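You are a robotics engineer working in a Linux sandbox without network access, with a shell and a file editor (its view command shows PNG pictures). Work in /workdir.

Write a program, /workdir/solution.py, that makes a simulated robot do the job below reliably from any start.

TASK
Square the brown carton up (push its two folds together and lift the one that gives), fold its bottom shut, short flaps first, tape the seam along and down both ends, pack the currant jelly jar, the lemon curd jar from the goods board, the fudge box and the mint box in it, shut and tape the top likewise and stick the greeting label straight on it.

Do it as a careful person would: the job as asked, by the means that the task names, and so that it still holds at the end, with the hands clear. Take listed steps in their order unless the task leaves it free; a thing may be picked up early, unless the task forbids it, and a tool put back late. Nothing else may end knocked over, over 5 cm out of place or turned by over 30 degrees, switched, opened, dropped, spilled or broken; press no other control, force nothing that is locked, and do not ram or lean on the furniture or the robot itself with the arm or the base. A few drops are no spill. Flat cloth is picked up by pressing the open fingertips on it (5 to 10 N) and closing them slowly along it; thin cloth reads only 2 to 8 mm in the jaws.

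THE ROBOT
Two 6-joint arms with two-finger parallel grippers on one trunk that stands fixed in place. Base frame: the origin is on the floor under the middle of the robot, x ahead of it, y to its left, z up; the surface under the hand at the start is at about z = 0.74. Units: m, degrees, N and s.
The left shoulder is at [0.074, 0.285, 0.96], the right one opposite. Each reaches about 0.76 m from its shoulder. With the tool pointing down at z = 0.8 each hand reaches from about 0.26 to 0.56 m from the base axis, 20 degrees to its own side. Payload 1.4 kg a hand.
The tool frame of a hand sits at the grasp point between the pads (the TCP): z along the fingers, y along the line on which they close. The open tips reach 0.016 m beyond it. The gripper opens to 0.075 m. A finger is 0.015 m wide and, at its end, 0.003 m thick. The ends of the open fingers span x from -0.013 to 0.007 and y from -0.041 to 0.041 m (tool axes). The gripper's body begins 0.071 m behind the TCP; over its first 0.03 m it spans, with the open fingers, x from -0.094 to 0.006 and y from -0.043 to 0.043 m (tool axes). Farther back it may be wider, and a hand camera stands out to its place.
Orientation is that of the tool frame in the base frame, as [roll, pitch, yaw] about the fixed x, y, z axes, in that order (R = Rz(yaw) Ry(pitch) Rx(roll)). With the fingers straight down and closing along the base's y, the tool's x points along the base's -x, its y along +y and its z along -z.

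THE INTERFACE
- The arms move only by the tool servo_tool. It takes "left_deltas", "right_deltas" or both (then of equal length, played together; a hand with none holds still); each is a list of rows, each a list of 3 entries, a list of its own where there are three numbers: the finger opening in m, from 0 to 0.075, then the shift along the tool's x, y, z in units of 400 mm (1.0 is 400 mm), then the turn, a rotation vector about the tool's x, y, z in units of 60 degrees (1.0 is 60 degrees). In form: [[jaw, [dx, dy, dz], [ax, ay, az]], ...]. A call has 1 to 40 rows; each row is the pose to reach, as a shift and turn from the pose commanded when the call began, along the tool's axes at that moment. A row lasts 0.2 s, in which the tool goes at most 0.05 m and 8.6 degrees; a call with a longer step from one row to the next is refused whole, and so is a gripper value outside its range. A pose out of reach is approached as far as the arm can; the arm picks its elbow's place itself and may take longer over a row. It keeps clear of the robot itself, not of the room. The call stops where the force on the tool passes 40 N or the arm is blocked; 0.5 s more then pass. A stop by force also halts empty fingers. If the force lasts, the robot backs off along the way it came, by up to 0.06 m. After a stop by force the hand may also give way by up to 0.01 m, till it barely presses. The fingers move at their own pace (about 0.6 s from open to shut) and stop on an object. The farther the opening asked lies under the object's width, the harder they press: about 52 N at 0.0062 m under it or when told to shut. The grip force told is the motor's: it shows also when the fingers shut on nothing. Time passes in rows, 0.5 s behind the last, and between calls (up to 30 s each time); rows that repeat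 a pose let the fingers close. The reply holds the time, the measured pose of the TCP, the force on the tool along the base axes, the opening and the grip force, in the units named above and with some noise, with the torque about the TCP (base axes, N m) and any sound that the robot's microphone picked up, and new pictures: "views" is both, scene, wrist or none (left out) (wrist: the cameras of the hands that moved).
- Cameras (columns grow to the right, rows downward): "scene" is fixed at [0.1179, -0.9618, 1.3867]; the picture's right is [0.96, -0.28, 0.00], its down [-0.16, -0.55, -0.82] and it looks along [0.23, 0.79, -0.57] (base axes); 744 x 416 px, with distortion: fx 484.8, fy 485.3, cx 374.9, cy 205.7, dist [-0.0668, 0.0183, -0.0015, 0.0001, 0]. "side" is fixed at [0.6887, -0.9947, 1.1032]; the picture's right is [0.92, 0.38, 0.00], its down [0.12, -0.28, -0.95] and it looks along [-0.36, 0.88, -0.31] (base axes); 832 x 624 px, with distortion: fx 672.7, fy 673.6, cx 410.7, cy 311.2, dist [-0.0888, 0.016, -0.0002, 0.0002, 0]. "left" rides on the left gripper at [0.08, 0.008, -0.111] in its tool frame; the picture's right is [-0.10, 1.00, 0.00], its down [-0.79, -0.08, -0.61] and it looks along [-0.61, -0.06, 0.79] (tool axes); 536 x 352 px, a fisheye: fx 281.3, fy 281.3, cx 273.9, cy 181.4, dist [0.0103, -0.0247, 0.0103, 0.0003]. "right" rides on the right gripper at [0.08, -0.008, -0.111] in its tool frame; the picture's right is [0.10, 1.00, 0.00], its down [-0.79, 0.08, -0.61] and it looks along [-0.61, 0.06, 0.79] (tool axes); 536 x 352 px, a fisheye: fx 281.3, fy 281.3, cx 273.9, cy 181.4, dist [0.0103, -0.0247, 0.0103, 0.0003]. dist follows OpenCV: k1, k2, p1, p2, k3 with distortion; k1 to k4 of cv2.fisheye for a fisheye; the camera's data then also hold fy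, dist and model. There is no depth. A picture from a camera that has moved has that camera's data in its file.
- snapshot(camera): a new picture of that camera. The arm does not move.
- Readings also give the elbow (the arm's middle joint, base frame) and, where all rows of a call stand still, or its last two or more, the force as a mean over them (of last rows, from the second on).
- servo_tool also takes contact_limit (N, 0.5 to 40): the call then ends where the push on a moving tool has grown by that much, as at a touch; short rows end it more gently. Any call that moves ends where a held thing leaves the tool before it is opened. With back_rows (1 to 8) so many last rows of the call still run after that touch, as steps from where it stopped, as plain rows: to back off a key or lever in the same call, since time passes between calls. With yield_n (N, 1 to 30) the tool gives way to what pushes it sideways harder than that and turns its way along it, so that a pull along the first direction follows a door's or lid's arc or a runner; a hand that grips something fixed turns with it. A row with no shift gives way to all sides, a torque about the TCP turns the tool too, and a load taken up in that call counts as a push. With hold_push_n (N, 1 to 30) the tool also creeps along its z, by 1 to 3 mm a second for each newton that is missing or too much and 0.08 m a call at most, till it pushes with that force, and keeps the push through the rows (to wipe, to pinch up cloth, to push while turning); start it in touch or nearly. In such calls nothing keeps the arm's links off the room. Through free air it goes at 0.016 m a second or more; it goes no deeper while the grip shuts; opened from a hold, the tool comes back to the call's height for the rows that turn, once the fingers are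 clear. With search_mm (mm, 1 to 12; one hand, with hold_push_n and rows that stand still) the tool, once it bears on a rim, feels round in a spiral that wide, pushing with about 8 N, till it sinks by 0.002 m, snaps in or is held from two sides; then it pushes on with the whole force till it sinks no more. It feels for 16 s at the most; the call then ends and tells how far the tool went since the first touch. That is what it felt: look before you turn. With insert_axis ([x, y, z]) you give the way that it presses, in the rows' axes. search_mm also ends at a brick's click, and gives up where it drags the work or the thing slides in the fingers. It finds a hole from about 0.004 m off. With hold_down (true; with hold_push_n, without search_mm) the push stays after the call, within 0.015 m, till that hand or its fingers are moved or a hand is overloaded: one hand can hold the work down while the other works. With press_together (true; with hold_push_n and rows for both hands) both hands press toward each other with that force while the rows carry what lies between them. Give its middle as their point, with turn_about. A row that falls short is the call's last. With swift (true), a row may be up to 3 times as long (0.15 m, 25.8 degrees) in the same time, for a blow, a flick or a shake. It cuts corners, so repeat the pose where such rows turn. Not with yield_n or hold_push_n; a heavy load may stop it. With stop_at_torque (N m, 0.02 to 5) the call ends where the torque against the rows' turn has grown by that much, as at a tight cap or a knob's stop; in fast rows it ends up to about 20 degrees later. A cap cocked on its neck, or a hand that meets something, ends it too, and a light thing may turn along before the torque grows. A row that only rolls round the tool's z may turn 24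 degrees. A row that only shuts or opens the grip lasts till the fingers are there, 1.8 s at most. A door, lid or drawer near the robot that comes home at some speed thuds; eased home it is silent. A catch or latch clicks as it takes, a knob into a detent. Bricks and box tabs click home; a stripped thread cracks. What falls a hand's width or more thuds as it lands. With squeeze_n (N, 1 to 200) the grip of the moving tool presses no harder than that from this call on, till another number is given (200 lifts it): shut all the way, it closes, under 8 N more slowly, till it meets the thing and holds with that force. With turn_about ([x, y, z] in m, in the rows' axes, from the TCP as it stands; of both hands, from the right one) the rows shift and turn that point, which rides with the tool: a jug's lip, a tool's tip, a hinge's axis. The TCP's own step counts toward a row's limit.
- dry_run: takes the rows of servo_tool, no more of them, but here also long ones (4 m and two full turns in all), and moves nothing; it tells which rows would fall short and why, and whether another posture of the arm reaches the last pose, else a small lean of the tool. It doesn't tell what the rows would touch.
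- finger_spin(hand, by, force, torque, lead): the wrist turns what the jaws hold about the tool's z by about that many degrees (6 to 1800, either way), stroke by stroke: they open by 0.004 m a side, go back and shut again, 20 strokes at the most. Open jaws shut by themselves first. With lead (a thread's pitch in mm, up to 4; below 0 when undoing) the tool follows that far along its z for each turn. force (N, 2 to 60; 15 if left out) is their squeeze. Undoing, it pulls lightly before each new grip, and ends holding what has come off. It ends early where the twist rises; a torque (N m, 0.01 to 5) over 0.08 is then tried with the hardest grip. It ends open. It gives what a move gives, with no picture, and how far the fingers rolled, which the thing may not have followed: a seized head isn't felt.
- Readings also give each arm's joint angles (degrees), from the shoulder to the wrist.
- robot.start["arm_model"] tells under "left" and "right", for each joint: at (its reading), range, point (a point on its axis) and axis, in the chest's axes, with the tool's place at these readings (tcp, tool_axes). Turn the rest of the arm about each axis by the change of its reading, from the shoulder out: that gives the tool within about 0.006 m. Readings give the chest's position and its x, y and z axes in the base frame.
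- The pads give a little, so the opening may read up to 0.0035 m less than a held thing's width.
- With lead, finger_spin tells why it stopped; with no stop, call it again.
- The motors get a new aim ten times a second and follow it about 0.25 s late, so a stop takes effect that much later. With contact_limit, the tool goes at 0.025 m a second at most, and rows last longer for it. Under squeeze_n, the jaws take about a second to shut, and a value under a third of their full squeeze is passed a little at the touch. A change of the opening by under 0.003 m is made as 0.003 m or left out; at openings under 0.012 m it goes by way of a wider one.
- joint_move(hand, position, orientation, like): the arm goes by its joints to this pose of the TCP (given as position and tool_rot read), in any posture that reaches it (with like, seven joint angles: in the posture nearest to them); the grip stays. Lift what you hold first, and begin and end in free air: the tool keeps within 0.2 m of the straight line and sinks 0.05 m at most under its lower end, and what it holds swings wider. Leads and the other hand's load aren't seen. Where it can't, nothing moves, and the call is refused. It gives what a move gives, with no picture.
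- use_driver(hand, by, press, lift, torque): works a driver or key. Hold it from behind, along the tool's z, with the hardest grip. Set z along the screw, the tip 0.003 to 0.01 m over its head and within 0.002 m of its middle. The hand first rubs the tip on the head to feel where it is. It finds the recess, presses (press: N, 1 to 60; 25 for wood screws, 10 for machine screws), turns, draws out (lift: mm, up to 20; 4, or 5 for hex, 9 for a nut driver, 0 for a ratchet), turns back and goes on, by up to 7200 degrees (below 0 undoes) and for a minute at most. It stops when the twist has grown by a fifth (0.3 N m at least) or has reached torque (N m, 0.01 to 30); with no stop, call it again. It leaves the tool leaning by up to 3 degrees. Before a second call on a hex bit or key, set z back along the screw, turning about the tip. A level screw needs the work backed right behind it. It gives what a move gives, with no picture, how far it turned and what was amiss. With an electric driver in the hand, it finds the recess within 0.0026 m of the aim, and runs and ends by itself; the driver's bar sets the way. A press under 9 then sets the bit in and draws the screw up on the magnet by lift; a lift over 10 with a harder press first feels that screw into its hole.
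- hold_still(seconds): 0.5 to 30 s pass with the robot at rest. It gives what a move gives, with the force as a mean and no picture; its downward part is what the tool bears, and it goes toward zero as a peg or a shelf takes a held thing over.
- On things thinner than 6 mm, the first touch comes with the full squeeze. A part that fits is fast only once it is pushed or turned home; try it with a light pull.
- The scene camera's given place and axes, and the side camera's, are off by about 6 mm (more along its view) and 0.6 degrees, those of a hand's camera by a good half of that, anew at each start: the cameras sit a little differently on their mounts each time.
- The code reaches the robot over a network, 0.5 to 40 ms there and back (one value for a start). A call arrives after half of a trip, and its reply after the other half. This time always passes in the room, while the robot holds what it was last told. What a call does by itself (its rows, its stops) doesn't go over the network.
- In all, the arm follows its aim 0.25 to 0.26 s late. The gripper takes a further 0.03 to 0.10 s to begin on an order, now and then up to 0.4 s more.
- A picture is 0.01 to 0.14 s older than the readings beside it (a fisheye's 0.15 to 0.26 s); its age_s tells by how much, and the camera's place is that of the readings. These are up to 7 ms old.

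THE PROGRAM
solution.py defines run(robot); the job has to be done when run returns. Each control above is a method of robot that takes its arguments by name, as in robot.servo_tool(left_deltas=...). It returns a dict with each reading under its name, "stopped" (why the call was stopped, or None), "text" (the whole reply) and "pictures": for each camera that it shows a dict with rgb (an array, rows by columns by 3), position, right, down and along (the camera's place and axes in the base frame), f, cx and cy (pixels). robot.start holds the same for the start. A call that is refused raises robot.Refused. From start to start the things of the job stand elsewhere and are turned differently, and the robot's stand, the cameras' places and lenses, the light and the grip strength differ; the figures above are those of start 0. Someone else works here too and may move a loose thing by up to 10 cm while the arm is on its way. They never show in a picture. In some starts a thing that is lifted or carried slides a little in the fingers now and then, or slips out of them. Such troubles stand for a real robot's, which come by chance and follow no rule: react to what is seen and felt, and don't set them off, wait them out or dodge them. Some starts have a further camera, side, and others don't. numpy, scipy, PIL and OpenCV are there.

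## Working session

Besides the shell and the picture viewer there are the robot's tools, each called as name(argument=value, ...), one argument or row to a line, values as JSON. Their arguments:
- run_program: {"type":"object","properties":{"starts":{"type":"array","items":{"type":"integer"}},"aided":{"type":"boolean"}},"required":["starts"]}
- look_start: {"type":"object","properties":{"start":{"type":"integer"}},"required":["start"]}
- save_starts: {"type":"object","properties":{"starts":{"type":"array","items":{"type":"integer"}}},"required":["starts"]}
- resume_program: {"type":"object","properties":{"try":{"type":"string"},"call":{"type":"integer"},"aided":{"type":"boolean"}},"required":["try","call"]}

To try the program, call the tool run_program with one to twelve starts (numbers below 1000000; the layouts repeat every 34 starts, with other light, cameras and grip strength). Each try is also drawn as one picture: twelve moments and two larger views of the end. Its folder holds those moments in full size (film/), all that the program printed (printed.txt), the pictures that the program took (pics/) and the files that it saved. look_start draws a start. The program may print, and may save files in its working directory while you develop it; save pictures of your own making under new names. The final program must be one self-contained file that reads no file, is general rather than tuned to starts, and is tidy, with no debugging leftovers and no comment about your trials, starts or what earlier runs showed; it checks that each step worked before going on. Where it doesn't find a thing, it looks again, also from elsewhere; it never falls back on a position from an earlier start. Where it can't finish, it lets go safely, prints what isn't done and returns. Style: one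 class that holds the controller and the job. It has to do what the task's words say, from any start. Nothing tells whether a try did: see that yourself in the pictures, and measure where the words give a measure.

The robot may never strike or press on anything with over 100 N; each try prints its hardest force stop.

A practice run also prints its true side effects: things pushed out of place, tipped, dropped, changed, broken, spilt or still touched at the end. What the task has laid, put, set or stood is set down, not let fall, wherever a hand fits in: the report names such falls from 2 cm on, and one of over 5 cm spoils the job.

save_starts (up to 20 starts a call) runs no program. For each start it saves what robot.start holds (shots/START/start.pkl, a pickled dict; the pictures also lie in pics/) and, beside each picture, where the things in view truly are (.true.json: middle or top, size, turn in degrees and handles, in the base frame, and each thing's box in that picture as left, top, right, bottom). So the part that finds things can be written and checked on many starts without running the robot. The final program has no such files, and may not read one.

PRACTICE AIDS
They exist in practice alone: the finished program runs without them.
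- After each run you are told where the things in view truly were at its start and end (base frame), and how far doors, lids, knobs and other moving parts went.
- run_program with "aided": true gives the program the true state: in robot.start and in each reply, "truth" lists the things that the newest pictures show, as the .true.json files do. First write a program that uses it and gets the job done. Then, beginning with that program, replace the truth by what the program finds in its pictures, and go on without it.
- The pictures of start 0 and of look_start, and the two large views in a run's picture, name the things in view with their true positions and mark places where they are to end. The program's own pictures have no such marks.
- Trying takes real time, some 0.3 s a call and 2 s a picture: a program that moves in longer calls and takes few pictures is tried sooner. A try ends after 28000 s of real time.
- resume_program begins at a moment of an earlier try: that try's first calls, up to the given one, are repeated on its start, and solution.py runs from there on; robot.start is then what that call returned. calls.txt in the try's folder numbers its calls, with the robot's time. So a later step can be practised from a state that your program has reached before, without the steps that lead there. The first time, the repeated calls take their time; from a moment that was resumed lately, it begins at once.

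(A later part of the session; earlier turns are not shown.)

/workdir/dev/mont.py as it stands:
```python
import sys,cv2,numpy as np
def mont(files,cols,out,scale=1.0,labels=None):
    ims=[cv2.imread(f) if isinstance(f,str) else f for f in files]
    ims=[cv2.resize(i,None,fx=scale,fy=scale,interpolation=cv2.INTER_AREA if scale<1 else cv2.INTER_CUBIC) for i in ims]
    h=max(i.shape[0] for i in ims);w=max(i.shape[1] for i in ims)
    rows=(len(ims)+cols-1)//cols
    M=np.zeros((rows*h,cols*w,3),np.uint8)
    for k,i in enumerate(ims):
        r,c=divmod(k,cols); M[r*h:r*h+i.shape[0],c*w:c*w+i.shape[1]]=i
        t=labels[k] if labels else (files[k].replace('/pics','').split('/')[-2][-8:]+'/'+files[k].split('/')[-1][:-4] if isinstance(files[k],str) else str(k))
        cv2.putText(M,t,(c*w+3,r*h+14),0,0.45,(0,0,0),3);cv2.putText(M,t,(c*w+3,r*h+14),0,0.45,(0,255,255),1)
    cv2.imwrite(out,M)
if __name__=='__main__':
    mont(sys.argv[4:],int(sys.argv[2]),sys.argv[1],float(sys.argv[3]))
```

View /workdir/runs/081_start36/film.png

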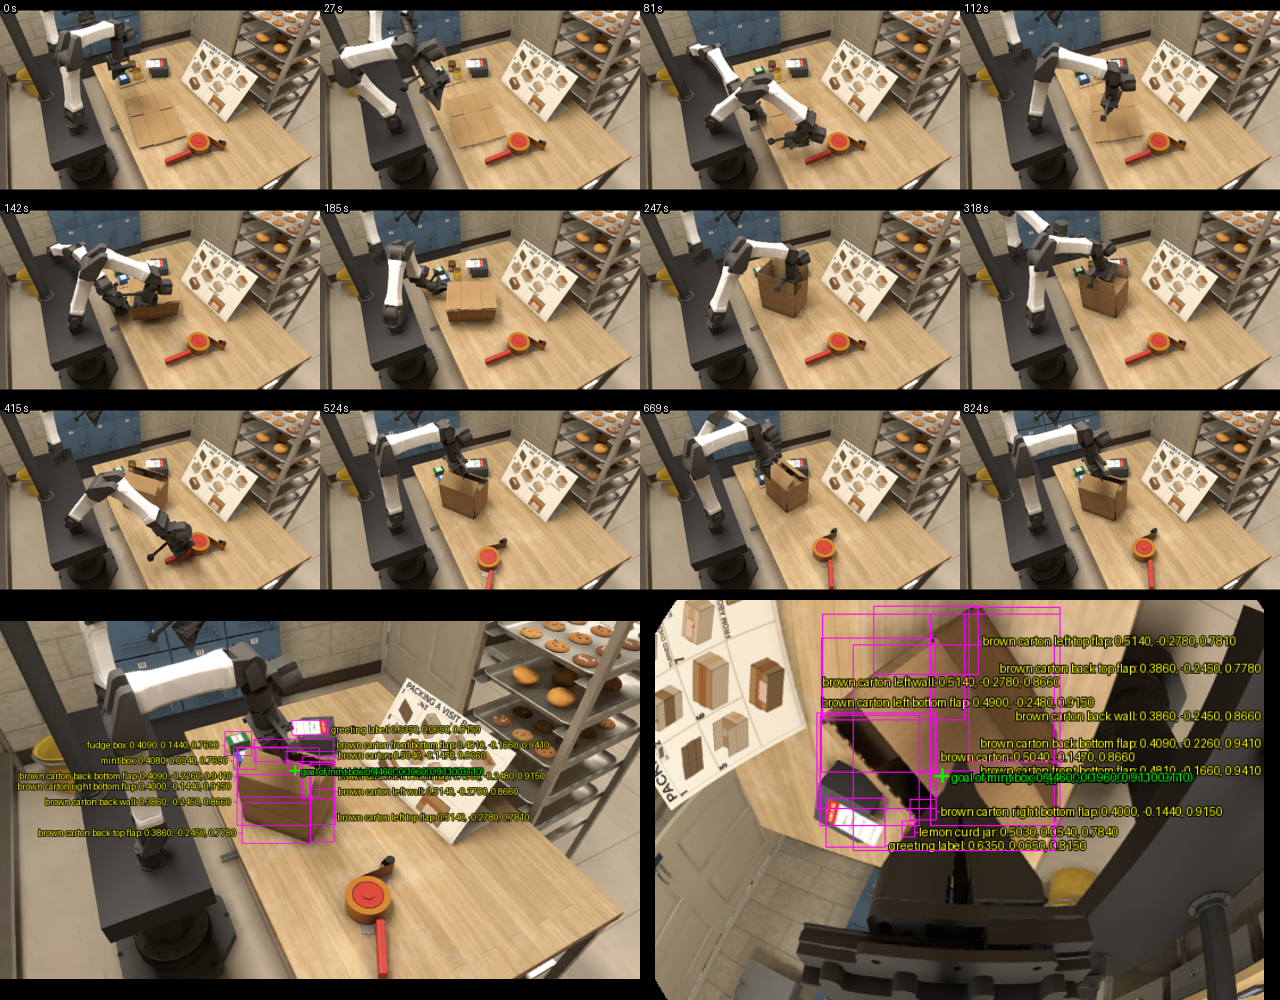

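```bash
cd /workdir; ls runs/081_start36; sed -n 172,186p runs/081_start36/calls.txt | cut -c1-400; cat runs/081_start36/printed.txt | tail -20 | cut -c1-300; cat dev/trial.py
```

```text
calls.txt
failed.pkl
film
film.png
log.txt
look109.pkl
look124.pkl
look143.pkl
look160.pkl
look194.pkl
look206.pkl
look216.pkl
look226.pkl
look239.pkl
look270.pkl
look284.pkl
look294.pkl
look307.pkl
look317.pkl
look326.pkl
look340.pkl
look50.pkl
look80.pkl
look95.pkl
packer_copy.txt
pics
printed.txt
room.pkl
s0.pkl
s1.pkl
s2.pkl
s3.pkl
solution.py
trouble184.pkl
trouble260.pkl
trouble341.pkl
172 435.1 s servo_tool
173 435.2 s snapshot
174 436.8 s servo_tool
175 438.4 s servo_tool
176 439.9 s servo_tool
177 444.2 s servo_tool
178 446.2 s servo_tool
179 448.2 s servo_tool
180 450.3 s servo_tool
181 452.5 s servo_tool
182 455.0 s servo_tool
183 455.8 s joint_move
184 456.5 s joint_move
185 457.9 s servo_tool
186 458.6 s servo_tool
[29] 37s flat [453 -291 746] -98 err [-4 4 -0] [-0 0 0] shear 88/88 fit 0.00 
[50] 100s pin_and_swing(2) [466 -271 746] -106 err [-5 4 -0] [-0 -0 0] shear 88/88 fit 0.56 
[80] 159s pin_and_swing(2) [482 -221 815] -106 err [-5 4 -0] [-0 0 1] shear 17/17 fit 0.56 
[95] 208s carry(2) [446 -186 867] 134 err [-4 5 1] [0 -0 -0] shear 12/12 fit 0.81 
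[184] 456s TROUBLE taping its bottom Unfinished('the tape gun has slipped out of the right hand') ['<lambda>:2184', 'tape:1905', 'tack:1839', 'go:609', 'sweep:598', 'play:66', 'play:491', 'send:517', 'lose:533']
[194] 476s recover(2) [469 -146 867] 118 err [-6 5 1] [0 -0 -0] shear 0/1 fit 0.55 bl8/88 br24/88 bf49/50 bb52/50
[206] 517s shove(2) [449 -179 867] 126 err [-6 4 1] [0 -0 0] shear 0/1 fit 0.48 bl8/88 br24/88 bf49/50 bb52/50
[239] 590s shove(2) [442 -193 867] 130 err [-5 3 1] [0 -0 0] shear 0/1 fit 0.60 bl89/88 br87/88 bf49/50 bb52/50
[243] 603s confirm tape gun 1 fit 0.32 NO err[26 66] 7
[245] 606s confirm tape gun 1 fit 0.07 NO err[26 66] 7
[247] 609s confirm tape gun 2 fit 0.09 NO err[26 66] 7
[247] 609s found tape gun [398 -574] err [-4 7] 1
[260] 636s TROUBLE taping its bottom Unfinished('the tape gun has slipped out of the right hand') ['<lambda>:2184', 'tape:1905', 'tack:1839', 'go:609', 'sweep:598', 'play:66', 'play:491', 'send:517', 'lose:533']
[270] 654s recover(2) [483 -128 867] 104 err [-4 5 1] [0 -0 0] shear 2/1 fit 0.71 bl84/88 br-2/88 bf70/52 bb55/52
[284] 694s shove(2) [466 -153 867] 114 err [-6 5 1] [0 -0 -0] shear 2/1 fit 0.57 bl84/88 br-2/88 bf70/52 bb55/52
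[307] 743s shove(2) [451 -181 867] 125 err [-5 4 1] [-0 0 -0] shear 0/1 fit 0.58 bl84/88 br13/88 bf70/52 bb55/52
[340] 818s shove(2) [440 -193 867] 131 err [-5 3 1] [0 -0 0] shear 0/1 fit 0.52 bl84/88 br88/88 bf70/52 bb55/52
[341] 824s TROUBLE taping its bottom Unfinished("a place is out of the right arm's reach") ['<lambda>:2184', 'tape:1901', 'move_gun:1773', 'take_gun:1750', 'reach_for:1174', 'go:605']
[341] 824s FAILED taping its bottom Unfinished('given up') []
"runs the job's steps with checkpoints and compares what is seen with the truth"
import sys;sys.path.insert(0,'/workdir/dev')
from exp import *
from paper import true_frame,TN
import time,traceback
def fmt(v,k=1):return '['+' '.join(f'{x:.0f}' for x in np.ravel(v)*k)+']'
T0=time.time()
class Trial(X):
    last_fit=0;cap=2000;verbose=();seen={}
    def say(s,*a,quiet=False):
        a=(f"[{s.robot.n}] {s.reply['time']:.0f}s"+(f" real {time.time()-T0:.0f} cpu {time.process_time():.0f}" if a[0]=='CK' else ''),*a)
        print(*a,file=open('log.txt','a'))
        if not quiet:print(*a)
    def snap(s,n):
        v=super().snap(n);s.seen={**s.seen,**s.robot.truth};return v
    def true_carton(s):
        t=s.seen;a=[t[k]['now'] if 'back' not in k else 180-t[k]['now'] for k in t if k.endswith('wall')];sh=90-a[0] if a else s.shear
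        A,B,bends=[],[],{}
        for k in HINGE:
            n='brown carton'+('' if k=='front' else f' {k} wall')
            if n in t:A.append(s.wall(k,sh)[0][:3,3]);B.append(t[n]['centre'])
            for e in ENDS:
                f=t.get(f'brown carton {k} {e} flap')
                if f:F=s.flap(e,k,f['now'],sh);A+=[F[:3,3],place(F,[0,0,.038])];B+=[f['pivot'],f['centre']];bends[e,k]=f['now']
        if len(A)<4:return None
        A,B=np.array(A),np.array(B);R=Rotation.align_vectors(B-B.mean(0),A-A.mean(0))[0].as_matrix();F=pose(B.mean(0)-R@A.mean(0),R)
        if F[:3,0]@s.at['carton'][:3,0]<0:F=F@pose(matrix=spin(2,180));bends={(e,OPPOSITE[k]):v for (e,k),v in bends.items()}
        return F,sh,bends
    def compare(s,tag,F=None):
        T=s.true_carton();F=s.at['carton'] if F is None else F
        if T is None:return s.say(tag,'no truth')
        calm=np.abs((F-T[0])[:3,3]).max()<.009 and np.linalg.norm(rotvec(F[:3,:3]@T[0][:3,:3].T))<.05 and s.last_fit>.45 and tag.endswith(('(1)','(2)')) and tag.startswith(('pack','lower_in','crease','fold'))
        s.say(tag,fmt(F[:3,3],1e3),round(heading(F[:3,0])),'err',fmt((F-T[0])[:3,3],1e3),fmt(np.degrees(rotvec(F[:3,:3]@T[0][:3,:3].T))),f'shear {s.shear:.0f}/{T[1]:.0f} fit {s.last_fit:.2f}',
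              ' '.join(f'{e[0]}{k[0]}{s.bends[e,k]:.0f}/{v:.0f}' for (e,k),v in T[2].items() if (abs(v)>4 or s.bends[e,k]) and not (e=='bottom' and s.at['carton'][2,2]>-.5 and v>85)),quiet=calm)
    def inspect(s,expected,*a,**k):
        s.seen={};k0=getattr(s,'looks',0);V=[];snap=s.snap
        s.snap=lambda n:V.append(snap(n)) or V[-1]
        before=dict(shear=s.shear,bends=dict(s.bends),obstacles=dict(s.obstacles))
        try:return super().inspect(expected,*a,**k)
        finally:
            del s.snap;s.compare(f'{sys._getframe(1).f_code.co_name}({len(V)})')
            for v in V:v.fields={}
            pickle.dump(dict(V=V,expected=expected,a=a,k=k,before=before,truth=s.true_carton(),got=s.at['carton']),open(f'look{s.robot.n}.pkl','wb'))
    def locate(s,name,*a):
        s.seen={};F=super().locate(name,*a);s.check(name);return F
    def report(s,name,e):
        s.say('TROUBLE',name,repr(e),[f'{f.name}:{f.lineno}' for f in traceback.extract_tb(e.__traceback__)[1:]]);s.ck(f'trouble{s.robot.n}')
    def confirm(s,views,name,frame,*a):
        F=super().confirm(views,name,frame,*a)
        if frame is not None:
            e=''
            if TN.get(name,name) in s.seen and name!='carton':
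                T=true_frame(s.seen,name);G=frame if F is None else F;e=f"err{fmt((G-T)[:2,3],1e3)} {wrap(heading(G[:3,0])-heading(T[:3,0]),SHAPES[name][2] or 1):.0f}"
            s.say('confirm',name,len(views),f'fit {s.fits:.2f}','NO' if F is None else 'moved'+fmt((F-frame)[:2,3],1e3),e,quiet=F is not None)
        return F
    def match(s,*a,**k):
        r=super().match(*a,**k);s.fits=r[1];return r
    def check(s,name):
        if TN.get(name,name) in s.seen:
            T=true_frame(s.seen,name);F=s.at[name];s.say('found',name,fmt(F[:2,3],1e3),'err',fmt((F-T)[:2,3],1e3),round(wrap(heading(F[:3,0])-heading(T[:3,0]),SHAPES[name][2] or 1)))
    def look_around(s):
        s.seen=dict(s.robot.truth);super().look_around();s.compare('flat')
        pickle.dump(dict(edge=s.edge,leaflet=s.obstacles.get('leaflet'),at=s.at,T=s.seen),open('room.pkl','wb'))
    def play(s,paths,**k):
        if s.reply['time']>s.cap:raise TimeoutError
        heard=len(s.sounds);r=super().play(paths,**k);f=sys._getframe(1)
        while f.f_code.co_name in('line','lean','grip','play'):f=f.f_back
        while f.f_code.co_name in('sweep','go','roll','dab','bear','stamp','<genexpr>') :f=f.f_back
        s.say(f'{f.f_code.co_name}:{f.f_lineno}',*[f"{h[0]}{fmt(s.point(h,s.bearing[h]),1e3)} e{fmt(s.miss(h),1e3)} o{np.linalg.norm((s.sent[h]-s.read_pose(h))[:3,3])*1e3:.0f}/{np.degrees(np.linalg.norm(rotvec(s.sent[h][:3,:3]@s.read_pose(h)[:3,:3].T))):.0f} r{np.degrees(np.linalg.norm(rotvec(s.tool(h)[:3,:3]@s.aimed(h)[:3,:3].T))):.0f} w{s.width(h)*1e3:.1f}" for h in paths],*s.sounds[heard:],'' if r else 'STOP '+str(s.reply['stopped']),quiet=r and f.f_code.co_name not in s.verbose)
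        return r
    def ck(s,name):
        d={k:v for k,v in s.__dict__.items() if k not in('robot','verbose')};d['n']=s.robot.n;d['truth']=s.robot.truth
        pickle.dump(d,open(name+'.pkl','wb'));s.say('CK',name,quiet=True)
def trial(robot,ck=None,stop=99,verbose=(),cls=Trial):
    me=os.getcwd().split('_start')[-1]
    if isinstance(ck,dict):ck=ck[int(me)];ck=f"{ck.split('/')[0]}_start{me}/{ck.split('/')[1]}"
    import shutil;shutil.copy('/workdir/dev/packer.py','packer_copy.txt');b=cls(robot,ck);b.verbose=verbose
    for k,(name,step) in list(enumerate(b.steps()))[int(ck.split('/s')[-1])+1 if ck else 0:stop+1]:
        try:
            if not b.attempt(name,step):raise Unfinished('given up')
        except Exception as e:
            b.say('FAILED',name,repr(e),[f'{f.name}:{f.lineno}' for f in traceback.extract_tb(e.__traceback__)[1:]]);b.ck('failed');break
        b.ck(f's{k}')
    return b
```

```bash
cd /workdir; for s in 34 39 42; do echo == $s; grep -E "lay_tape|tack:|TROUBLE|leant" runs/081_start$s/log.txt | cut -c1-150 | head -64; done
```

```text
== 34
[173] 442s tack:1830 l[342 -177 997] e[-1 0 -3] o4/0 r0 w74.7 
[176] 448s tack:1832 l[343 -178 946] e[-0 -1 7] o59/10 r1 w75.0 
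[177] 450s tack:1834 l[344 -179 927] e[1 -2 5] o84/14 r1 w26.5 
[178] 457s tack:1839 r[441 -309 946] e[-3 2 -2] o37/10 r1 w21.9 
[180] 460s tack:1840 r[443 -310 933] e[-0 1 0] o34/9 r0 w21.9 
[181] 462s tack:1840 l[344 -180 927] e[1 -2 5] o84/14 r1 w26.5 r[441 -309 930] e[-3 2 -3] o3/0 r1 w21.9 rip 
[182] 463s tack:1841 l[344 -180 927] e[1 -3 5] o84/15 r1 w26.5 r[441 -308 930] e[-3 3 -3] o19/5 r1 w21.9 
[183] 468s tack:1842 r[382 -231 930] e[-4 2 -3] o24/5 r1 w21.9 rip rip rip 
[184] 469s tack:1843 l[345 -181 927] e[1 -4 5] o84/15 r1 w26.5 r[381 -233 929] e[-4 1 -3] o40/9 r1 w21.9 
[185] 471s tack:1844 r[447 -314 1024] e[2 -1 1] o32/8 r0 w21.9 snap 
[186] 473s tack:1845 l[343 -178 927] e[-0 -1 -5] o12/1 r0 w26.5 
[187] 474s tack:1846 l[343 -177 977] e[-0 -0 -3] o11/1 r0 w26.5 
[188] 476s lay_tape:1858 r[465 -340 871] e[-2 2 -2] o35/9 r1 w21.9 
[189] 479s lay_tape:1859 l[377 -138 939] e[-1 2 -0] o6/1 r0 w0.0 
[190] 480s lay_tape:1860 l[378 -139 922] e[0 1 2] o8/1 r0 w0.0 
[191] 482s lay_tape:1861 l[376 -140 922] e[-1 -1 2] o61/9 r0 w0.0 
[193] 485s lay_tape:1862 r[461 -330 877] e[3 0 3] o32/8 r1 w21.9 
[194] 487s lay_tape:1862 l[376 -140 923] e[-2 -1 3] o58/9 r1 w0.0 r[457 -328 873] e[-1 2 -0] o38/11 r1 w21.9 rip 
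[195] 489s lay_tape:1865 r[455 -329 905] e[-3 2 -3] o40/10 r1 w21.9 rip 
[196] 490s lay_tape:1865 r[455 -329 909] e[-4 1 -4] o41/10 r1 w21.9 
[197] 491s lay_tape:1865 r[455 -329 914] e[-4 2 -3] o40/10 r1 w21.9 
[198] 493s lay_tape:1867 l[376 -140 922] e[-2 -1 3] o61/10 r1 w0.0 r[456 -327 920] e[-3 4 3] o36/9 r0 w21.9 
[199] 495s lay_tape:1868 r[447 -310 947] e[4 1 2] o30/8 r0 w21.9 
[201] 498s lay_tape:1869 r[444 -309 933] e[1 1 1] o33/9 r0 w21.9 
[202] 500s lay_tape:1869 l[376 -140 922] e[-1 -1 2] o61/10 r1 w0.0 r[442 -309 930] e[-1 1 -3] o4/0 r1 w21.9 rip 
[203] 502s lay_tape:1870 l[376 -141 922] e[-1 -1 2] o60/10 r1 w0.0 r[442 -307 930] e[-1 3 -3] o20/5 r1 w21.9 
[205] 515s lay_tape:1871 r[327 -157 928] e[0 -1 -5] o10/4 r1 w21.9 rip rip rip rip rip rip rip rip rip 
[206] 517s lay_tape:1872 l[376 -140 922] e[-2 -1 2] o61/10 r1 w0.0 r[328 -156 930] e[1 -1 -2] o23/4 r1 w21.9 
[207] 519s lay_tape:1873 r[306 -127 909] e[1 -1 1] o12/2 r0 w21.9 
[208] 520s lay_tape:1874 r[313 -134 911] e[1 1 2] o15/2 r1 w21.9 
[209] 522s lay_tape:1874 l[375 -140 922] e[-2 -1 2] o64/11 r0 w0.0 r[315 -133 912] e[3 2 4] o34/13 r1 w21.9 rip 
[210] 525s lay_tape:1877 r[313 -135 877] e[3 -2 3] o32/13 r1 w21.9 rip rip 
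[211] 527s lay_tape:1881 r[313 -139 877] e[3 -6 3] o32/10 r2 w21.9 snap rip snap 
[212] 529s lay_tape:1884 l[376 -141 922] e[-1 -2 2] o61/10 r1 w0.0 r[311 -131 877] e[1 1 3] o23/4 r1 w21.9 
[213] 531s lay_tape:1885 r[296 -110 960] e[1 3 -0] o23/4 r0 w21.9 
[214] 533s lay_tape:1886 l[377 -141 922] e[-1 -1 2] o7/1 r1 w0.0 
[215] 534s lay_tape:1887 l[376 -139 942] e[-1 1 -2] o1/1 r1 w0.0 
[215] 534s TROUBLE taping its bottom Unfinished('the tape on the bottom is not whole') ['<lambda>:2184', 'tape:1906', 'lay_tape:1889']
[239] 599s lay_tape:1858 r[473 -340 874] e[-2 1 0] o33/9 r1 w21.9 
[240] 603s lay_tape:1859 l[376 -141 941] e[-1 1 1] o3/1 r0 w0.0 
[241] 604s lay_tape:1860 l[376 -142 921] e[-1 -1 1] o5/1 r0 w0.0 
[242] 605s lay_tape:1861 l[374 -144 922] e[-3 -2 2] o59/9 r1 w0.0 
[243] 607s lay_tape:1862 r[466 -328 875] e[1 2 1] o32/9 r0 w21.9 
[244] 608s lay_tape:1862 l[375 -143 922] e[-2 -1 3] o57/8 r1 w0.0 r[463 -327 873] e[-2 3 -1] o38/11 r1 w21.9 rip 
[245] 611s lay_tape:1865 r[459 -327 904] e[-7 3 -5] o41/10 r2 w21.9 rip rip 
[246] 612s lay_tape:1867 l[375 -143 922] e[-2 -2 2] o59/10 r1 w0.0 r[464 -328 910] e[-1 1 1] o37/9 r0 w21.9 
[247] 615s lay_tape:1868 r[450 -308 947] e[2 -0 2] o30/8 r0 w21.9 
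[248] 616s lay_tape:1869 r[448 -306 933] e[-0 2 0] o34/9 r0 w21.9 
[249] 618s lay_tape:1869 l[375 -144 922] e[-2 -2 2] o59/10 r1 w0.0 r[446 -306 930] e[-2 2 -3] o4/0 r1 w21.9 rip 
[250] 619s lay_tape:1870 l[375 -144 922] e[-3 -2 2] o59/9 r1 w0.0 r[446 -305 931] e[-2 3 -2] o20/5 r1 w21.9 
[252] 633s lay_tape:1871 r[325 -157 929] e[-0 -0 -4] o10/4 r1 w21.9 rip rip rip rip rip rip rip rip rip 
[253] 634s lay_tape:1872 l[374 -144 922] e[-3 -2 2] o59/10 r1 w0.0 r[327 -157 931] e[1 0 -2] o23/4 r1 w21.9 
[254] 637s lay_tape:1873 r[304 -126 909] e[1 3 -0] o13/2 r1 w21.9 
[256] 640s lay_tape:1874 r[311 -135 911] e[0 3 2] o14/2 r1 w21.9 
[257] 642s lay_tape:1874 l[375 -143 921] e[-3 -1 1] o62/11 r1 w0.0 r[312 -134 911] e[2 4 2] o35/14 r1 w21.9 rip 
[258] 644s lay_tape:1877 r[310 -136 877] e[3 -2 3] o31/13 r1 w21.9 rip rip 
[259] 647s lay_tape:1881 r[310 -141 878] e[4 -7 4] o32/10 r2 w21.9 snap 
[260] 648s lay_tape:1884 l[375 -144 922] e[-2 -2 2] o59/10 r1 w0.0 r[307 -133 876] e[1 1 2] o24/4 r1 w21.9 
[261] 651s lay_tape:1885 r[293 -111 960] e[2 4 0] o23/3 r1 w21.9 
[262] 652s lay_tape:1886 l[376 -143 921] e[-2 -2 1] o5/1 r1 w0.0 
[263] 653s lay_tape:1887 l[374 -142 945] e[-3 -0 -0] o2/1 r1 w0.0 
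   [420] None ['the right forearm leant on something, up to 4 N']
   [421] None ['the right forearm leant on something, up to 4 N']
   [422] None ['the right forearm leant on something, up to 5 N']
== 39
[205] 488s tack:1830 l[396 -93 998] e[-3 2 -2] o5/0 r0 w74.7 
[208] 495s tack:1832 l[401 -96 945] e[2 -1 6] o57/9 r1 w75.0 
[209] 497s tack:1834 l[402 -96 926] e[3 -1 4] o81/14 r1 w25.7 
[210] 504s tack:1839 r[503 -226 947] e[1 -0 -2] o48/10 r1 w21.7 
[211] 505s tack:1840 r[504 -226 934] e[1 0 1] o45/9 r0 w21.7 
[212] 507s tack:1840 l[402 -96 926] e[3 -1 4] o81/15 r1 w25.7 r[500 -226 929] e[-2 0 -4] o4/1 r1 w21.7 rip 
[213] 508s tack:1841 l[402 -97 926] e[3 -2 4] o82/14 r1 w25.7 r[500 -224 929] e[-3 2 -4] o23/5 r1 w21.7 
[214] 513s tack:1842 r[439 -149 929] e[-4 1 -4] o26/5 r1 w21.7 rip rip rip 
[215] 514s tack:1843 l[402 -97 926] e[3 -2 4] o81/15 r1 w25.7 r[438 -151 927] e[-5 -1 -5] o50/10 r1 w21.7 
[216] 516s tack:1844 r[510 -227 1025] e[5 2 3] o40/8 r1 w21.7 snap 
[217] 518s tack:1845 l[400 -96 927] e[1 -1 -4] o11/1 r0 w25.7 
[218] 519s tack:1846 l[401 -97 979] e[2 -1 -1] o9/1 r0 w25.7 
[219] 520s lay_tape:1858 r[525 -256 874] e[-2 1 0] o39/9 r0 w21.7 
[220] 524s lay_tape:1859 l[431 -56 946] e[-1 0 7] o5/1 r1 w0.0 
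[221] 525s lay_tape:1860 l[432 -56 924] e[-0 -0 4] o7/1 r0 w0.0 
[222] 526s lay_tape:1861 l[431 -57 921] e[-1 -1 1] o54/9 r0 w0.0 
[223] 528s lay_tape:1862 r[518 -246 874] e[1 -1 -0] o46/9 r0 w21.7 
[224] 530s lay_tape:1862 l[431 -59 921] e[-1 -2 1] o50/8 r1 w0.0 r[517 -242 874] e[-1 4 0] o39/10 r1 w21.7 rip 
[225] 532s lay_tape:1865 r[503 -242 896] e[-15 3 -13] o48/10 r3 w21.7 rip 
[226] 533s lay_tape:1865 r[504 -242 901] e[-14 3 -12] o48/10 r3 w21.7 
[227] 534s lay_tape:1865 r[503 -242 901] e[-14 4 -15] o51/10 r3 w21.7 
[228] 536s lay_tape:1867 l[432 -59 921] e[-0 -2 1] o54/9 r1 w0.0 r[515 -243 915] e[-3 3 -2] o52/10 r1 w21.7 
[229] 538s lay_tape:1868 r[501 -218 947] e[3 1 2] o41/8 r1 w21.7 
[231] 541s lay_tape:1869 r[497 -219 933] e[0 1 -0] o44/9 r0 w21.7 
[232] 543s lay_tape:1869 l[432 -59 921] e[0 -2 1] o54/9 r1 w0.0 r[494 -219 929] e[-4 0 -4] o6/1 r1 w21.7 
[233] 544s lay_tape:1869 l[432 -59 921] e[0 -2 1] o54/9 r1 w0.0 r[494 -218 929] e[-3 1 -4] o20/4 r1 w21.7 
[234] 546s lay_tape:1870 l[432 -59 921] e[0 -2 1] o54/9 r1 w0.0 r[494 -217 929] e[-3 2 -4] o25/5 r1 w21.7 
[236] 559s lay_tape:1871 r[374 -63 928] e[-3 4 -5] o9/3 r1 w21.7 snap rip rip rip rip rip rip rip 
[237] 561s lay_tape:1872 l[432 -58 921] e[0 -2 1] o54/9 r1 w0.0 r[376 -68 931] e[-1 -0 -2] o31/5 r0 w21.7 
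   [238] None ['the left forearm leant on something, up to 6 N']
[238] 563s lay_tape:1873 r[355 -42 910] e[1 -4 1] o16/2 r2 w21.7 
[240] 566s lay_tape:1874 r[362 -45 909] e[0 3 1] o23/3 r1 w21.7 
[241] 568s lay_tape:1874 l[432 -57 921] e[-0 -0 1] o60/11 r1 w0.0 r[366 -60 912] e[5 -12 3] o32/9 r2 w21.7 rip 
[242] 570s lay_tape:1877 r[369 -59 879] e[1 -4 5] o33/11 r1 w21.7 rip 
[243] 572s lay_tape:1877 r[369 -59 873] e[1 -4 4] o34/11 r1 w21.7 rip 
[244] 574s lay_tape:1881 r[368 -60 873] e[1 -5 -1] o42/10 r2 w21.7 snap 
[245] 576s lay_tape:1884 l[431 -57 921] e[-1 -1 1] o54/9 r1 w0.0 r[367 -55 873] e[-0 0 -0] o32/5 r0 w21.7 
[246] 578s lay_tape:1885 r[353 -33 960] e[1 3 0] o34/5 r1 w21.7 
[247] 580s lay_tape:1886 l[432 -56 920] e[0 0 0] o3/1 r1 w0.0 
[248] 581s lay_tape:1887 l[431 -56 943] e[-1 1 -2] o7/1 r1 w0.0 
[248] 581s TROUBLE taping its bottom Unfinished('the tape on the bottom is not whole') ['<lambda>:2184', 'tape:1906', 'lay_tape:1889']
[271] 640s lay_tape:1858 r[533 -253 870] e[-2 1 -4] o49/10 r1 w21.7 
[272] 643s lay_tape:1859 l[435 -58 943] e[2 -1 4] o4/1 r1 w0.0 
[273] 644s lay_tape:1860 l[434 -58 922] e[0 -1 2] o7/1 r0 w0.0 
[274] 646s lay_tape:1861 l[433 -58 922] e[-1 -2 2] o57/9 r0 w0.0 
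[276] 649s lay_tape:1862 r[527 -242 875] e[1 0 1] o44/9 r0 w21.7 
[277] 650s lay_tape:1862 l[432 -59 921] e[-1 -2 1] o53/8 r1 w0.0 r[525 -238 874] e[-1 5 1] o39/9 r1 w21.7 rip 
[278] 653s lay_tape:1865 r[512 -239 897] e[-14 3 -12] o48/9 r3 w21.7 rip 
[279] 654s lay_tape:1865 r[513 -238 905] e[-13 4 -8] o45/9 r3 w21.7 
[280] 655s lay_tape:1865 r[513 -238 905] e[-13 4 -11] o48/9 r3 w21.7 
[281] 656s lay_tape:1867 l[433 -59 921] e[-0 -3 2] o57/9 r1 w0.0 r[522 -241 914] e[-3 2 -2] o52/10 r1 w21.7 
[282] 659s lay_tape:1868 r[506 -217 948] e[2 1 3] o40/8 r0 w21.7 
[284] 662s lay_tape:1869 r[503 -216 934] e[-1 1 1] o42/9 r0 w21.7 
[285] 664s lay_tape:1869 l[433 -59 921] e[-0 -3 1] o57/9 r1 w0.0 r[500 -217 928] e[-4 0 -5] o5/1 r1 w21.7 
[286] 665s lay_tape:1869 l[433 -59 921] e[-0 -3 1] o57/9 r1 w0.0 r[500 -217 928] e[-4 1 -5] o19/4 r1 w21.7 
[287] 667s lay_tape:1870 l[434 -59 921] e[-0 -3 1] o56/9 r1 w0.0 r[500 -215 928] e[-4 2 -5] o24/5 r1 w21.7 
[289] 680s lay_tape:1871 r[376 -64 927] e[-3 5 -6] o9/3 r1 w21.7 snap rip rip rip rip rip rip rip rip 
[290] 682s lay_tape:1872 l[433 -59 921] e[-0 -3 1] o57/9 r1 w0.0 r[379 -69 933] e[0 0 -0] o30/5 r0 w21.7 
[291] 684s lay_tape:1873 r[355 -42 909] e[-0 -1 0] o18/3 r0 w21.7 
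[292] 685s lay_tape:1874 r[364 -48 910] e[0 2 1] o23/3 r1 w21.7 
[293] 687s lay_tape:1874 l[433 -58 921] e[-0 -2 1] o62/12 r1 w0.0 r[364 -49 911] e[1 2 2] o37/12 r1 w21.7 rip 
[294] 690s lay_tape:1877 r[365 -60 881] e[4 -13 7] o26/10 r3 w21.7 rip 
[295] 691s lay_tape:1877 r[365 -61 877] e[4 -13 8] o26/10 r3 w21.7 
[296] 693s lay_tape:1881 r[365 -62 875] e[5 -15 2] o35/8 r3 w21.7 rip snap 
== 42
[197] 502s tack:1830 l[394 -88 1000] e[-4 0 0] o7/1 r0 w75.0 
[199] 506s tack:1832 l[397 -88 946] e[-1 0 6] o57/10 r1 w75.0 
[200] 508s tack:1834 l[399 -91 926] e[1 -2 4] o83/15 r1 w25.6 
[201] 516s tack:1839 r[505 -215 946] e[-1 1 -3] o48/10 r1 w21.7 
[203] 519s tack:1840 r[505 -216 932] e[-0 0 -0] o44/10 r0 w21.7 
[204] 520s tack:1840 l[399 -91 925] e[1 -3 4] o83/15 r1 w25.6 r[504 -216 930] e[-2 0 -3] o6/1 r1 w21.7 rip 
[205] 522s tack:1841 l[399 -91 925] e[1 -2 3] o83/15 r1 w25.6 r[503 -214 930] e[-2 2 -3] o25/6 r0 w21.7 
[206] 526s tack:1842 r[440 -143 930] e[-3 -1 -3] o26/5 r1 w21.7 rip rip rip 
[207] 528s tack:1843 l[399 -91 926] e[1 -3 4] o83/15 r1 w25.6 r[440 -141 930] e[-3 1 -2] o47/9 r0 w21.7 
[208] 530s tack:1844 r[511 -218 1025] e[3 0 2] o40/8 r1 w21.7 snap 
[209] 531s tack:1845 l[398 -90 926] e[1 -1 -6] o11/1 r0 w25.6 
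[210] 532s tack:1846 l[398 -88 976] e[-0 0 -3] o9/1 r0 w25.6 
[211] 534s lay_tape:1858 r[529 -245 876] e[-2 1 2] o36/9 r0 w21.7 
[212] 538s lay_tape:1859 l[430 -46 942] e[1 2 2] o7/1 r0 w0.0 
[213] 539s lay_tape:1860 l[430 -47 923] e[1 1 3] o8/1 r0 w0.0 
[214] 540s lay_tape:1861 l[430 -48 921] e[0 1 2] o55/9 r1 w0.0 
[215] 542s lay_tape:1862 r[524 -234 878] e[3 0 5] o40/9 r0 w21.7 
[216] 543s lay_tape:1862 l[428 -49 921] e[-1 -0 1] o51/8 r1 w0.0 r[518 -230 874] e[-4 5 0] o37/9 r1 w21.7 rip 
[217] 546s lay_tape:1865 r[506 -230 896] e[-15 4 -13] o47/9 r3 w21.7 rip 
[218] 547s lay_tape:1865 r[506 -230 899] e[-16 5 -13] o48/9 r3 w21.7 
[219] 548s lay_tape:1865 r[505 -230 904] e[-16 4 -13] o47/9 r3 w21.7 
[220] 549s lay_tape:1867 l[429 -49 921] e[-0 -0 1] o56/9 r1 w0.0 r[517 -232 915] e[-4 3 -2] o51/10 r1 w21.7 
[221] 552s lay_tape:1868 r[501 -207 948] e[3 0 4] o40/8 r1 w21.7 
[224] 557s lay_tape:1869 r[497 -207 932] e[-1 1 -1] o43/9 r0 w21.7 
[225] 558s lay_tape:1869 l[429 -49 921] e[-0 -0 1] o55/9 r1 w0.0 r[496 -207 929] e[-3 1 -4] o8/1 r1 w21.7 
[226] 560s lay_tape:1869 l[429 -49 921] e[-0 -0 1] o55/9 r1 w0.0 r[497 -207 929] e[-2 1 -3] o22/4 r0 w21.7 
[227] 562s lay_tape:1870 l[429 -49 921] e[-0 -1 1] o55/9 r1 w0.0 r[496 -205 930] e[-2 2 -3] o26/6 r1 w21.7 
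[229] 575s lay_tape:1871 r[370 -58 928] e[-3 2 -5] o10/3 r1 w21.7 snap rip rip rip rip rip rip rip 
[230] 577s lay_tape:1872 l[429 -49 921] e[-0 -1 1] o56/9 r1 w0.0 r[373 -64 932] e[-0 -4 -0] o30/5 r1 w21.7 
[231] 579s lay_tape:1873 r[351 -35 908] e[1 -3 -1] o17/3 r0 w21.7 
[233] 582s lay_tape:1874 r[357 -40 909] e[-0 1 1] o24/4 r0 w21.7 
[234] 584s lay_tape:1874 l[427 -49 921] e[-3 -0 2] o61/11 r1 w0.0 r[361 -57 911] e[4 -17 2] o32/9 r3 w21.7 rip 
[235] 587s lay_tape:1877 r[364 -56 879] e[-1 -6 5] o35/11 r1 w21.7 rip 
[236] 588s lay_tape:1877 r[365 -55 873] e[0 -5 4] o36/11 r2 w21.7 rip 
[237] 591s lay_tape:1881 r[365 -56 872] e[1 -7 -1] o42/10 r2 w21.7 snap 
[238] 592s lay_tape:1884 l[427 -49 921] e[-2 -0 1] o55/9 r1 w0.0 r[366 -51 874] e[1 -2 0] o32/5 r0 w21.7 
[239] 595s lay_tape:1885 r[349 -30 957] e[0 1 -3] o36/6 r0 w21.7 
[240] 596s lay_tape:1886 l[428 -49 921] e[-2 -1 1] o6/1 r1 w0.0 
[241] 597s lay_tape:1887 l[427 -47 944] e[-2 1 -1] o7/2 r2 w0.0 
[241] 597s TROUBLE taping its bottom Unfinished('the tape on the bottom is not whole') ['<lambda>:2184', 'tape:1906', 'lay_tape:1889']
[266] 659s lay_tape:1858 r[537 -238 867] e[-5 4 -7] o51/10 r1 w21.7 
[267] 662s lay_tape:1859 l[429 -48 940] e[-1 2 -0] o6/2 r1 w0.0 
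[268] 664s lay_tape:1860 l[429 -48 920] e[-1 1 1] o6/1 r1 w0.0 
[269] 665s lay_tape:1861 l[428 -49 921] e[-2 -0 1] o55/9 r0 w0.0 
[272] 671s lay_tape:1862 r[533 -232 878] e[2 -2 4] o42/9 r0 w21.7 
[273] 672s lay_tape:1862 l[428 -50 921] e[-2 -1 1] o51/8 r1 w0.0 r[528 -226 875] e[-4 4 1] o38/9 r1 w21.7 rip 
[274] 675s lay_tape:1865 r[519 -228 899] e[-13 3 -9] o46/9 r3 w21.7 rip 
[275] 676s lay_tape:1865 r[518 -228 903] e[-13 3 -10] o47/9 r3 w21.7 rip 
[276] 677s lay_tape:1867 l[429 -50 921] e[-1 -1 1] o55/9 r1 w0.0 r[527 -231 912] e[-5 -0 -1] o52/11 r1 w21.7 
[277] 680s lay_tape:1868 r[512 -209 950] e[3 -2 5] o39/8 r1 w21.7 
[280] 685s lay_tape:1869 r[507 -207 933] e[-2 -1 -0] o42/9 r0 w21.7 
[281] 686s lay_tape:1869 l[429 -51 921] e[-1 -1 1] o55/9 r1 w0.0 r[507 -206 931] e[-2 0 -2] o8/1 r0 w21.7 
[282] 688s lay_tape:1869 l[429 -51 921] e[-1 -1 1] o55/9 r1 w0.0 r[507 -206 931] e[-2 1 -2] o22/4 r0 w21.7 
[283] 690s lay_tape:1870 l[428 -51 921] e[-2 -1 1] o55/9 r1 w0.0 r[507 -204 931] e[-2 2 -1] o27/6 r1 w21.7 
[285] 703s lay_tape:1871 r[374 -67 930] e[-3 -1 -3] o12/3 r1 w21.7 snap rip rip rip rip rip rip rip rip 
[286] 705s lay_tape:1872 l[428 -51 921] e[-2 -1 1] o55/9 r1 w0.0 r[376 -70 933] e[-0 -4 -0] o31/5 r1 w21.7 
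[287] 707s lay_tape:1873 r[350 -42 910] e[-2 -3 1] o19/3 r1 w21.7 
[290] 712s lay_tape:1874 r[360 -46 911] e[0 1 2] o25/4 r1 w21.7 
[291] 714s lay_tape:1874 l[428 -51 921] e[-2 -1 2] o61/11 r1 w0.0 r[363 -57 912] e[3 -10 3] o32/10 r2 w21.7 rip 
[292] 716s lay_tape:1877 r[365 -57 879] e[1 -5 5] o33/11 r1 w21.7 rip 
[293] 718s lay_tape:1877 r[366 -57 874] e[2 -5 6] o33/11 r1 w21.7 rip 
[294] 720s lay_tape:1881 r[365 -58 874] e[2 -7 1] o42/9 r2 w21.7 snap 
[295] 722s lay_tape:1884 l[428 -50 921] e[-2 -1 1] o55/9 r1 w0.0 r[364 -54 874] e[0 -3 0] o36/6 r1 w21.7 
[296] 724s lay_tape:1885 r[347 -33 960] e[0 1 1] o36/6 r0 w21.7 
```

```bash
cd /workdir; ls runs/081_start34/pics | head -40; ls tmp | head -60; cat dev/show.py
```

```text
000_left.json
000_left.png
000_right.json
000_right.png
000_scene.json
000_scene.png
000_side.json
000_side.png
005_left.json
005_left.png
006_right.json
006_right.png
008_left.json
008_left.png
009_right.json
009_right.png
012_left.json
012_left.png
013_right.json
013_right.png
015_left.json
015_left.png
016_right.json
016_right.png
019_left.json
019_left.png
020_right.json
020_right.png
023_left.json
023_left.png
024_right.json
024_right.png
026_left.json
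026_left.png
027_right.json
027_right.png
030_left.json
030_left.png
031_right.json
031_right.png
T0.pkl
T1.pkl
T10.pkl
T18.pkl
T2.pkl
T23.pkl
T27.pkl
T3.pkl
T32.pkl
T6.pkl
a.py
a.txt
a10.pkl
a20.pkl
a35.pkl
a55.pkl
a60.pkl
a75.pkl
a90.pkl
above.pkl
b.txt
b0.png
b1.png
b2.png
b3.png
b4.png
b5.png
back.pkl
cheat.pkl
down.pkl
ed1.py
ed2.py
ed3.py
ed4.py
edge.pkl
end.pkl
f.pkl
f90.pkl
free.pkl
free12.pkl
free3.pkl
freeb12.pkl
freeb3.pkl
front.pkl
g.pkl
grip.pkl
gun.pkl
held.pkl
in.pkl
left.pkl
long1.pkl
low.pkl
m1.png
m2.png
match12_14.pkl
match12_50.pkl
match3_14.pkl
match3_50.pkl
more.pkl
mt0.pkl
"show.py run cols scale cam:idx ... (idx into that camera's pictures, or a call number if 3 digits); optional crop x0,y0,x1,y1 after @"
import sys,glob,cv2
from mont import mont
run=glob.glob(f'/workdir/runs/{sys.argv[1]}*')[0];ims=[];L=[]
for a in sys.argv[4:]:
    a,_,crop=a.partition('@');cam,idx=a.split(':');fs=sorted(glob.glob(f'{run}/pics/*_{cam}.png'),key=lambda f:int(f.split('/')[-1].split('_')[0])) if cam!='film' else sorted(glob.glob(run+'/film/*.png'))
    if '~' in idx: sel=fs[slice(*[int(k) if k else None for k in idx.split('~')])]
    else: sel=[fs[int(k)] for k in idx.split(',')]
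    for f in sel:
        im=cv2.imread(f)
        if crop:x0,y0,x1,y1=map(int,crop.split(','));im=im[y0:y1,x0:x1]
        ims.append((255*(im/255.)**.8).astype('uint8'));L.append(f.split('/')[-1][:-4])
mont(ims,int(sys.argv[2]),'/workdir/tmp/m1.png',float(sys.argv[3]),L)
```

```bash
cd /workdir/dev; python3 show.py 081_start34 4 0.6 right:1~10 left:1~8
```

```text
(no output)
```

View /workdir/tmp/m1.png

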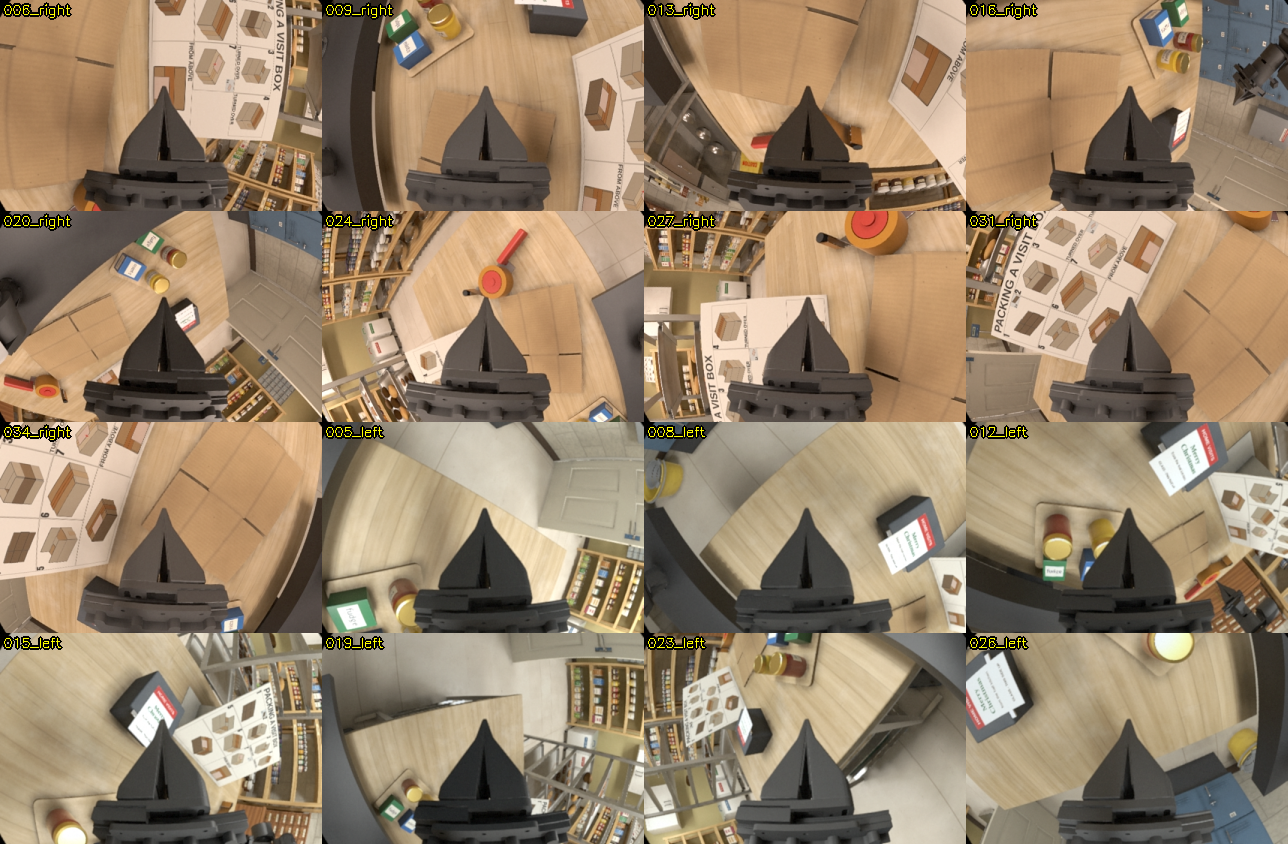

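```bash
cd /workdir; ls runs/081_start34/pics | tail -12; ls runs/081_start34/film; python3 - <<'E'
import cv2,numpy as np
a=cv2.imread('runs/081_start34/pics/031_right.png')[0:260,20:330];a=cv2.resize(a,None,fx=2.2,fy=2.2,interpolation=cv2.INTER_CUBIC)
import glob
f=sorted(glob.glob('runs/081_start34/film/*'))[-1];print(f)
b=cv2.imread(f);print(b.shape)
h,w=b.shape[:2];b=b[int(.2*h):int(.8*h),int(.25*w):int(.6*w)];b=cv2.resize(b,(int(b.shape[1]*a.shape[0]/b.shape[0]),a.shape[0]),interpolation=cv2.INTER_CUBIC)
cv2.imwrite('tmp/m1.png',np.hstack([a,b]))
E
```

```text
660_left.json
660_left.png
662_right.json
662_right.png
665_left.json
665_left.png
693_right.json
693_right.png
695_right.json
695_right.png
706_right.json
706_right.png
00_0s.png
01_71s.png
02_116s.png
03_168s.png
04_255s.png
05_366s.png
06_515s.png
07_721s.png
08_1006s.png
09_1188s.png
10_1391s.png
11_1584s.png
runs/081_start34/film/11_1584s.png
(400, 640, 3)
```

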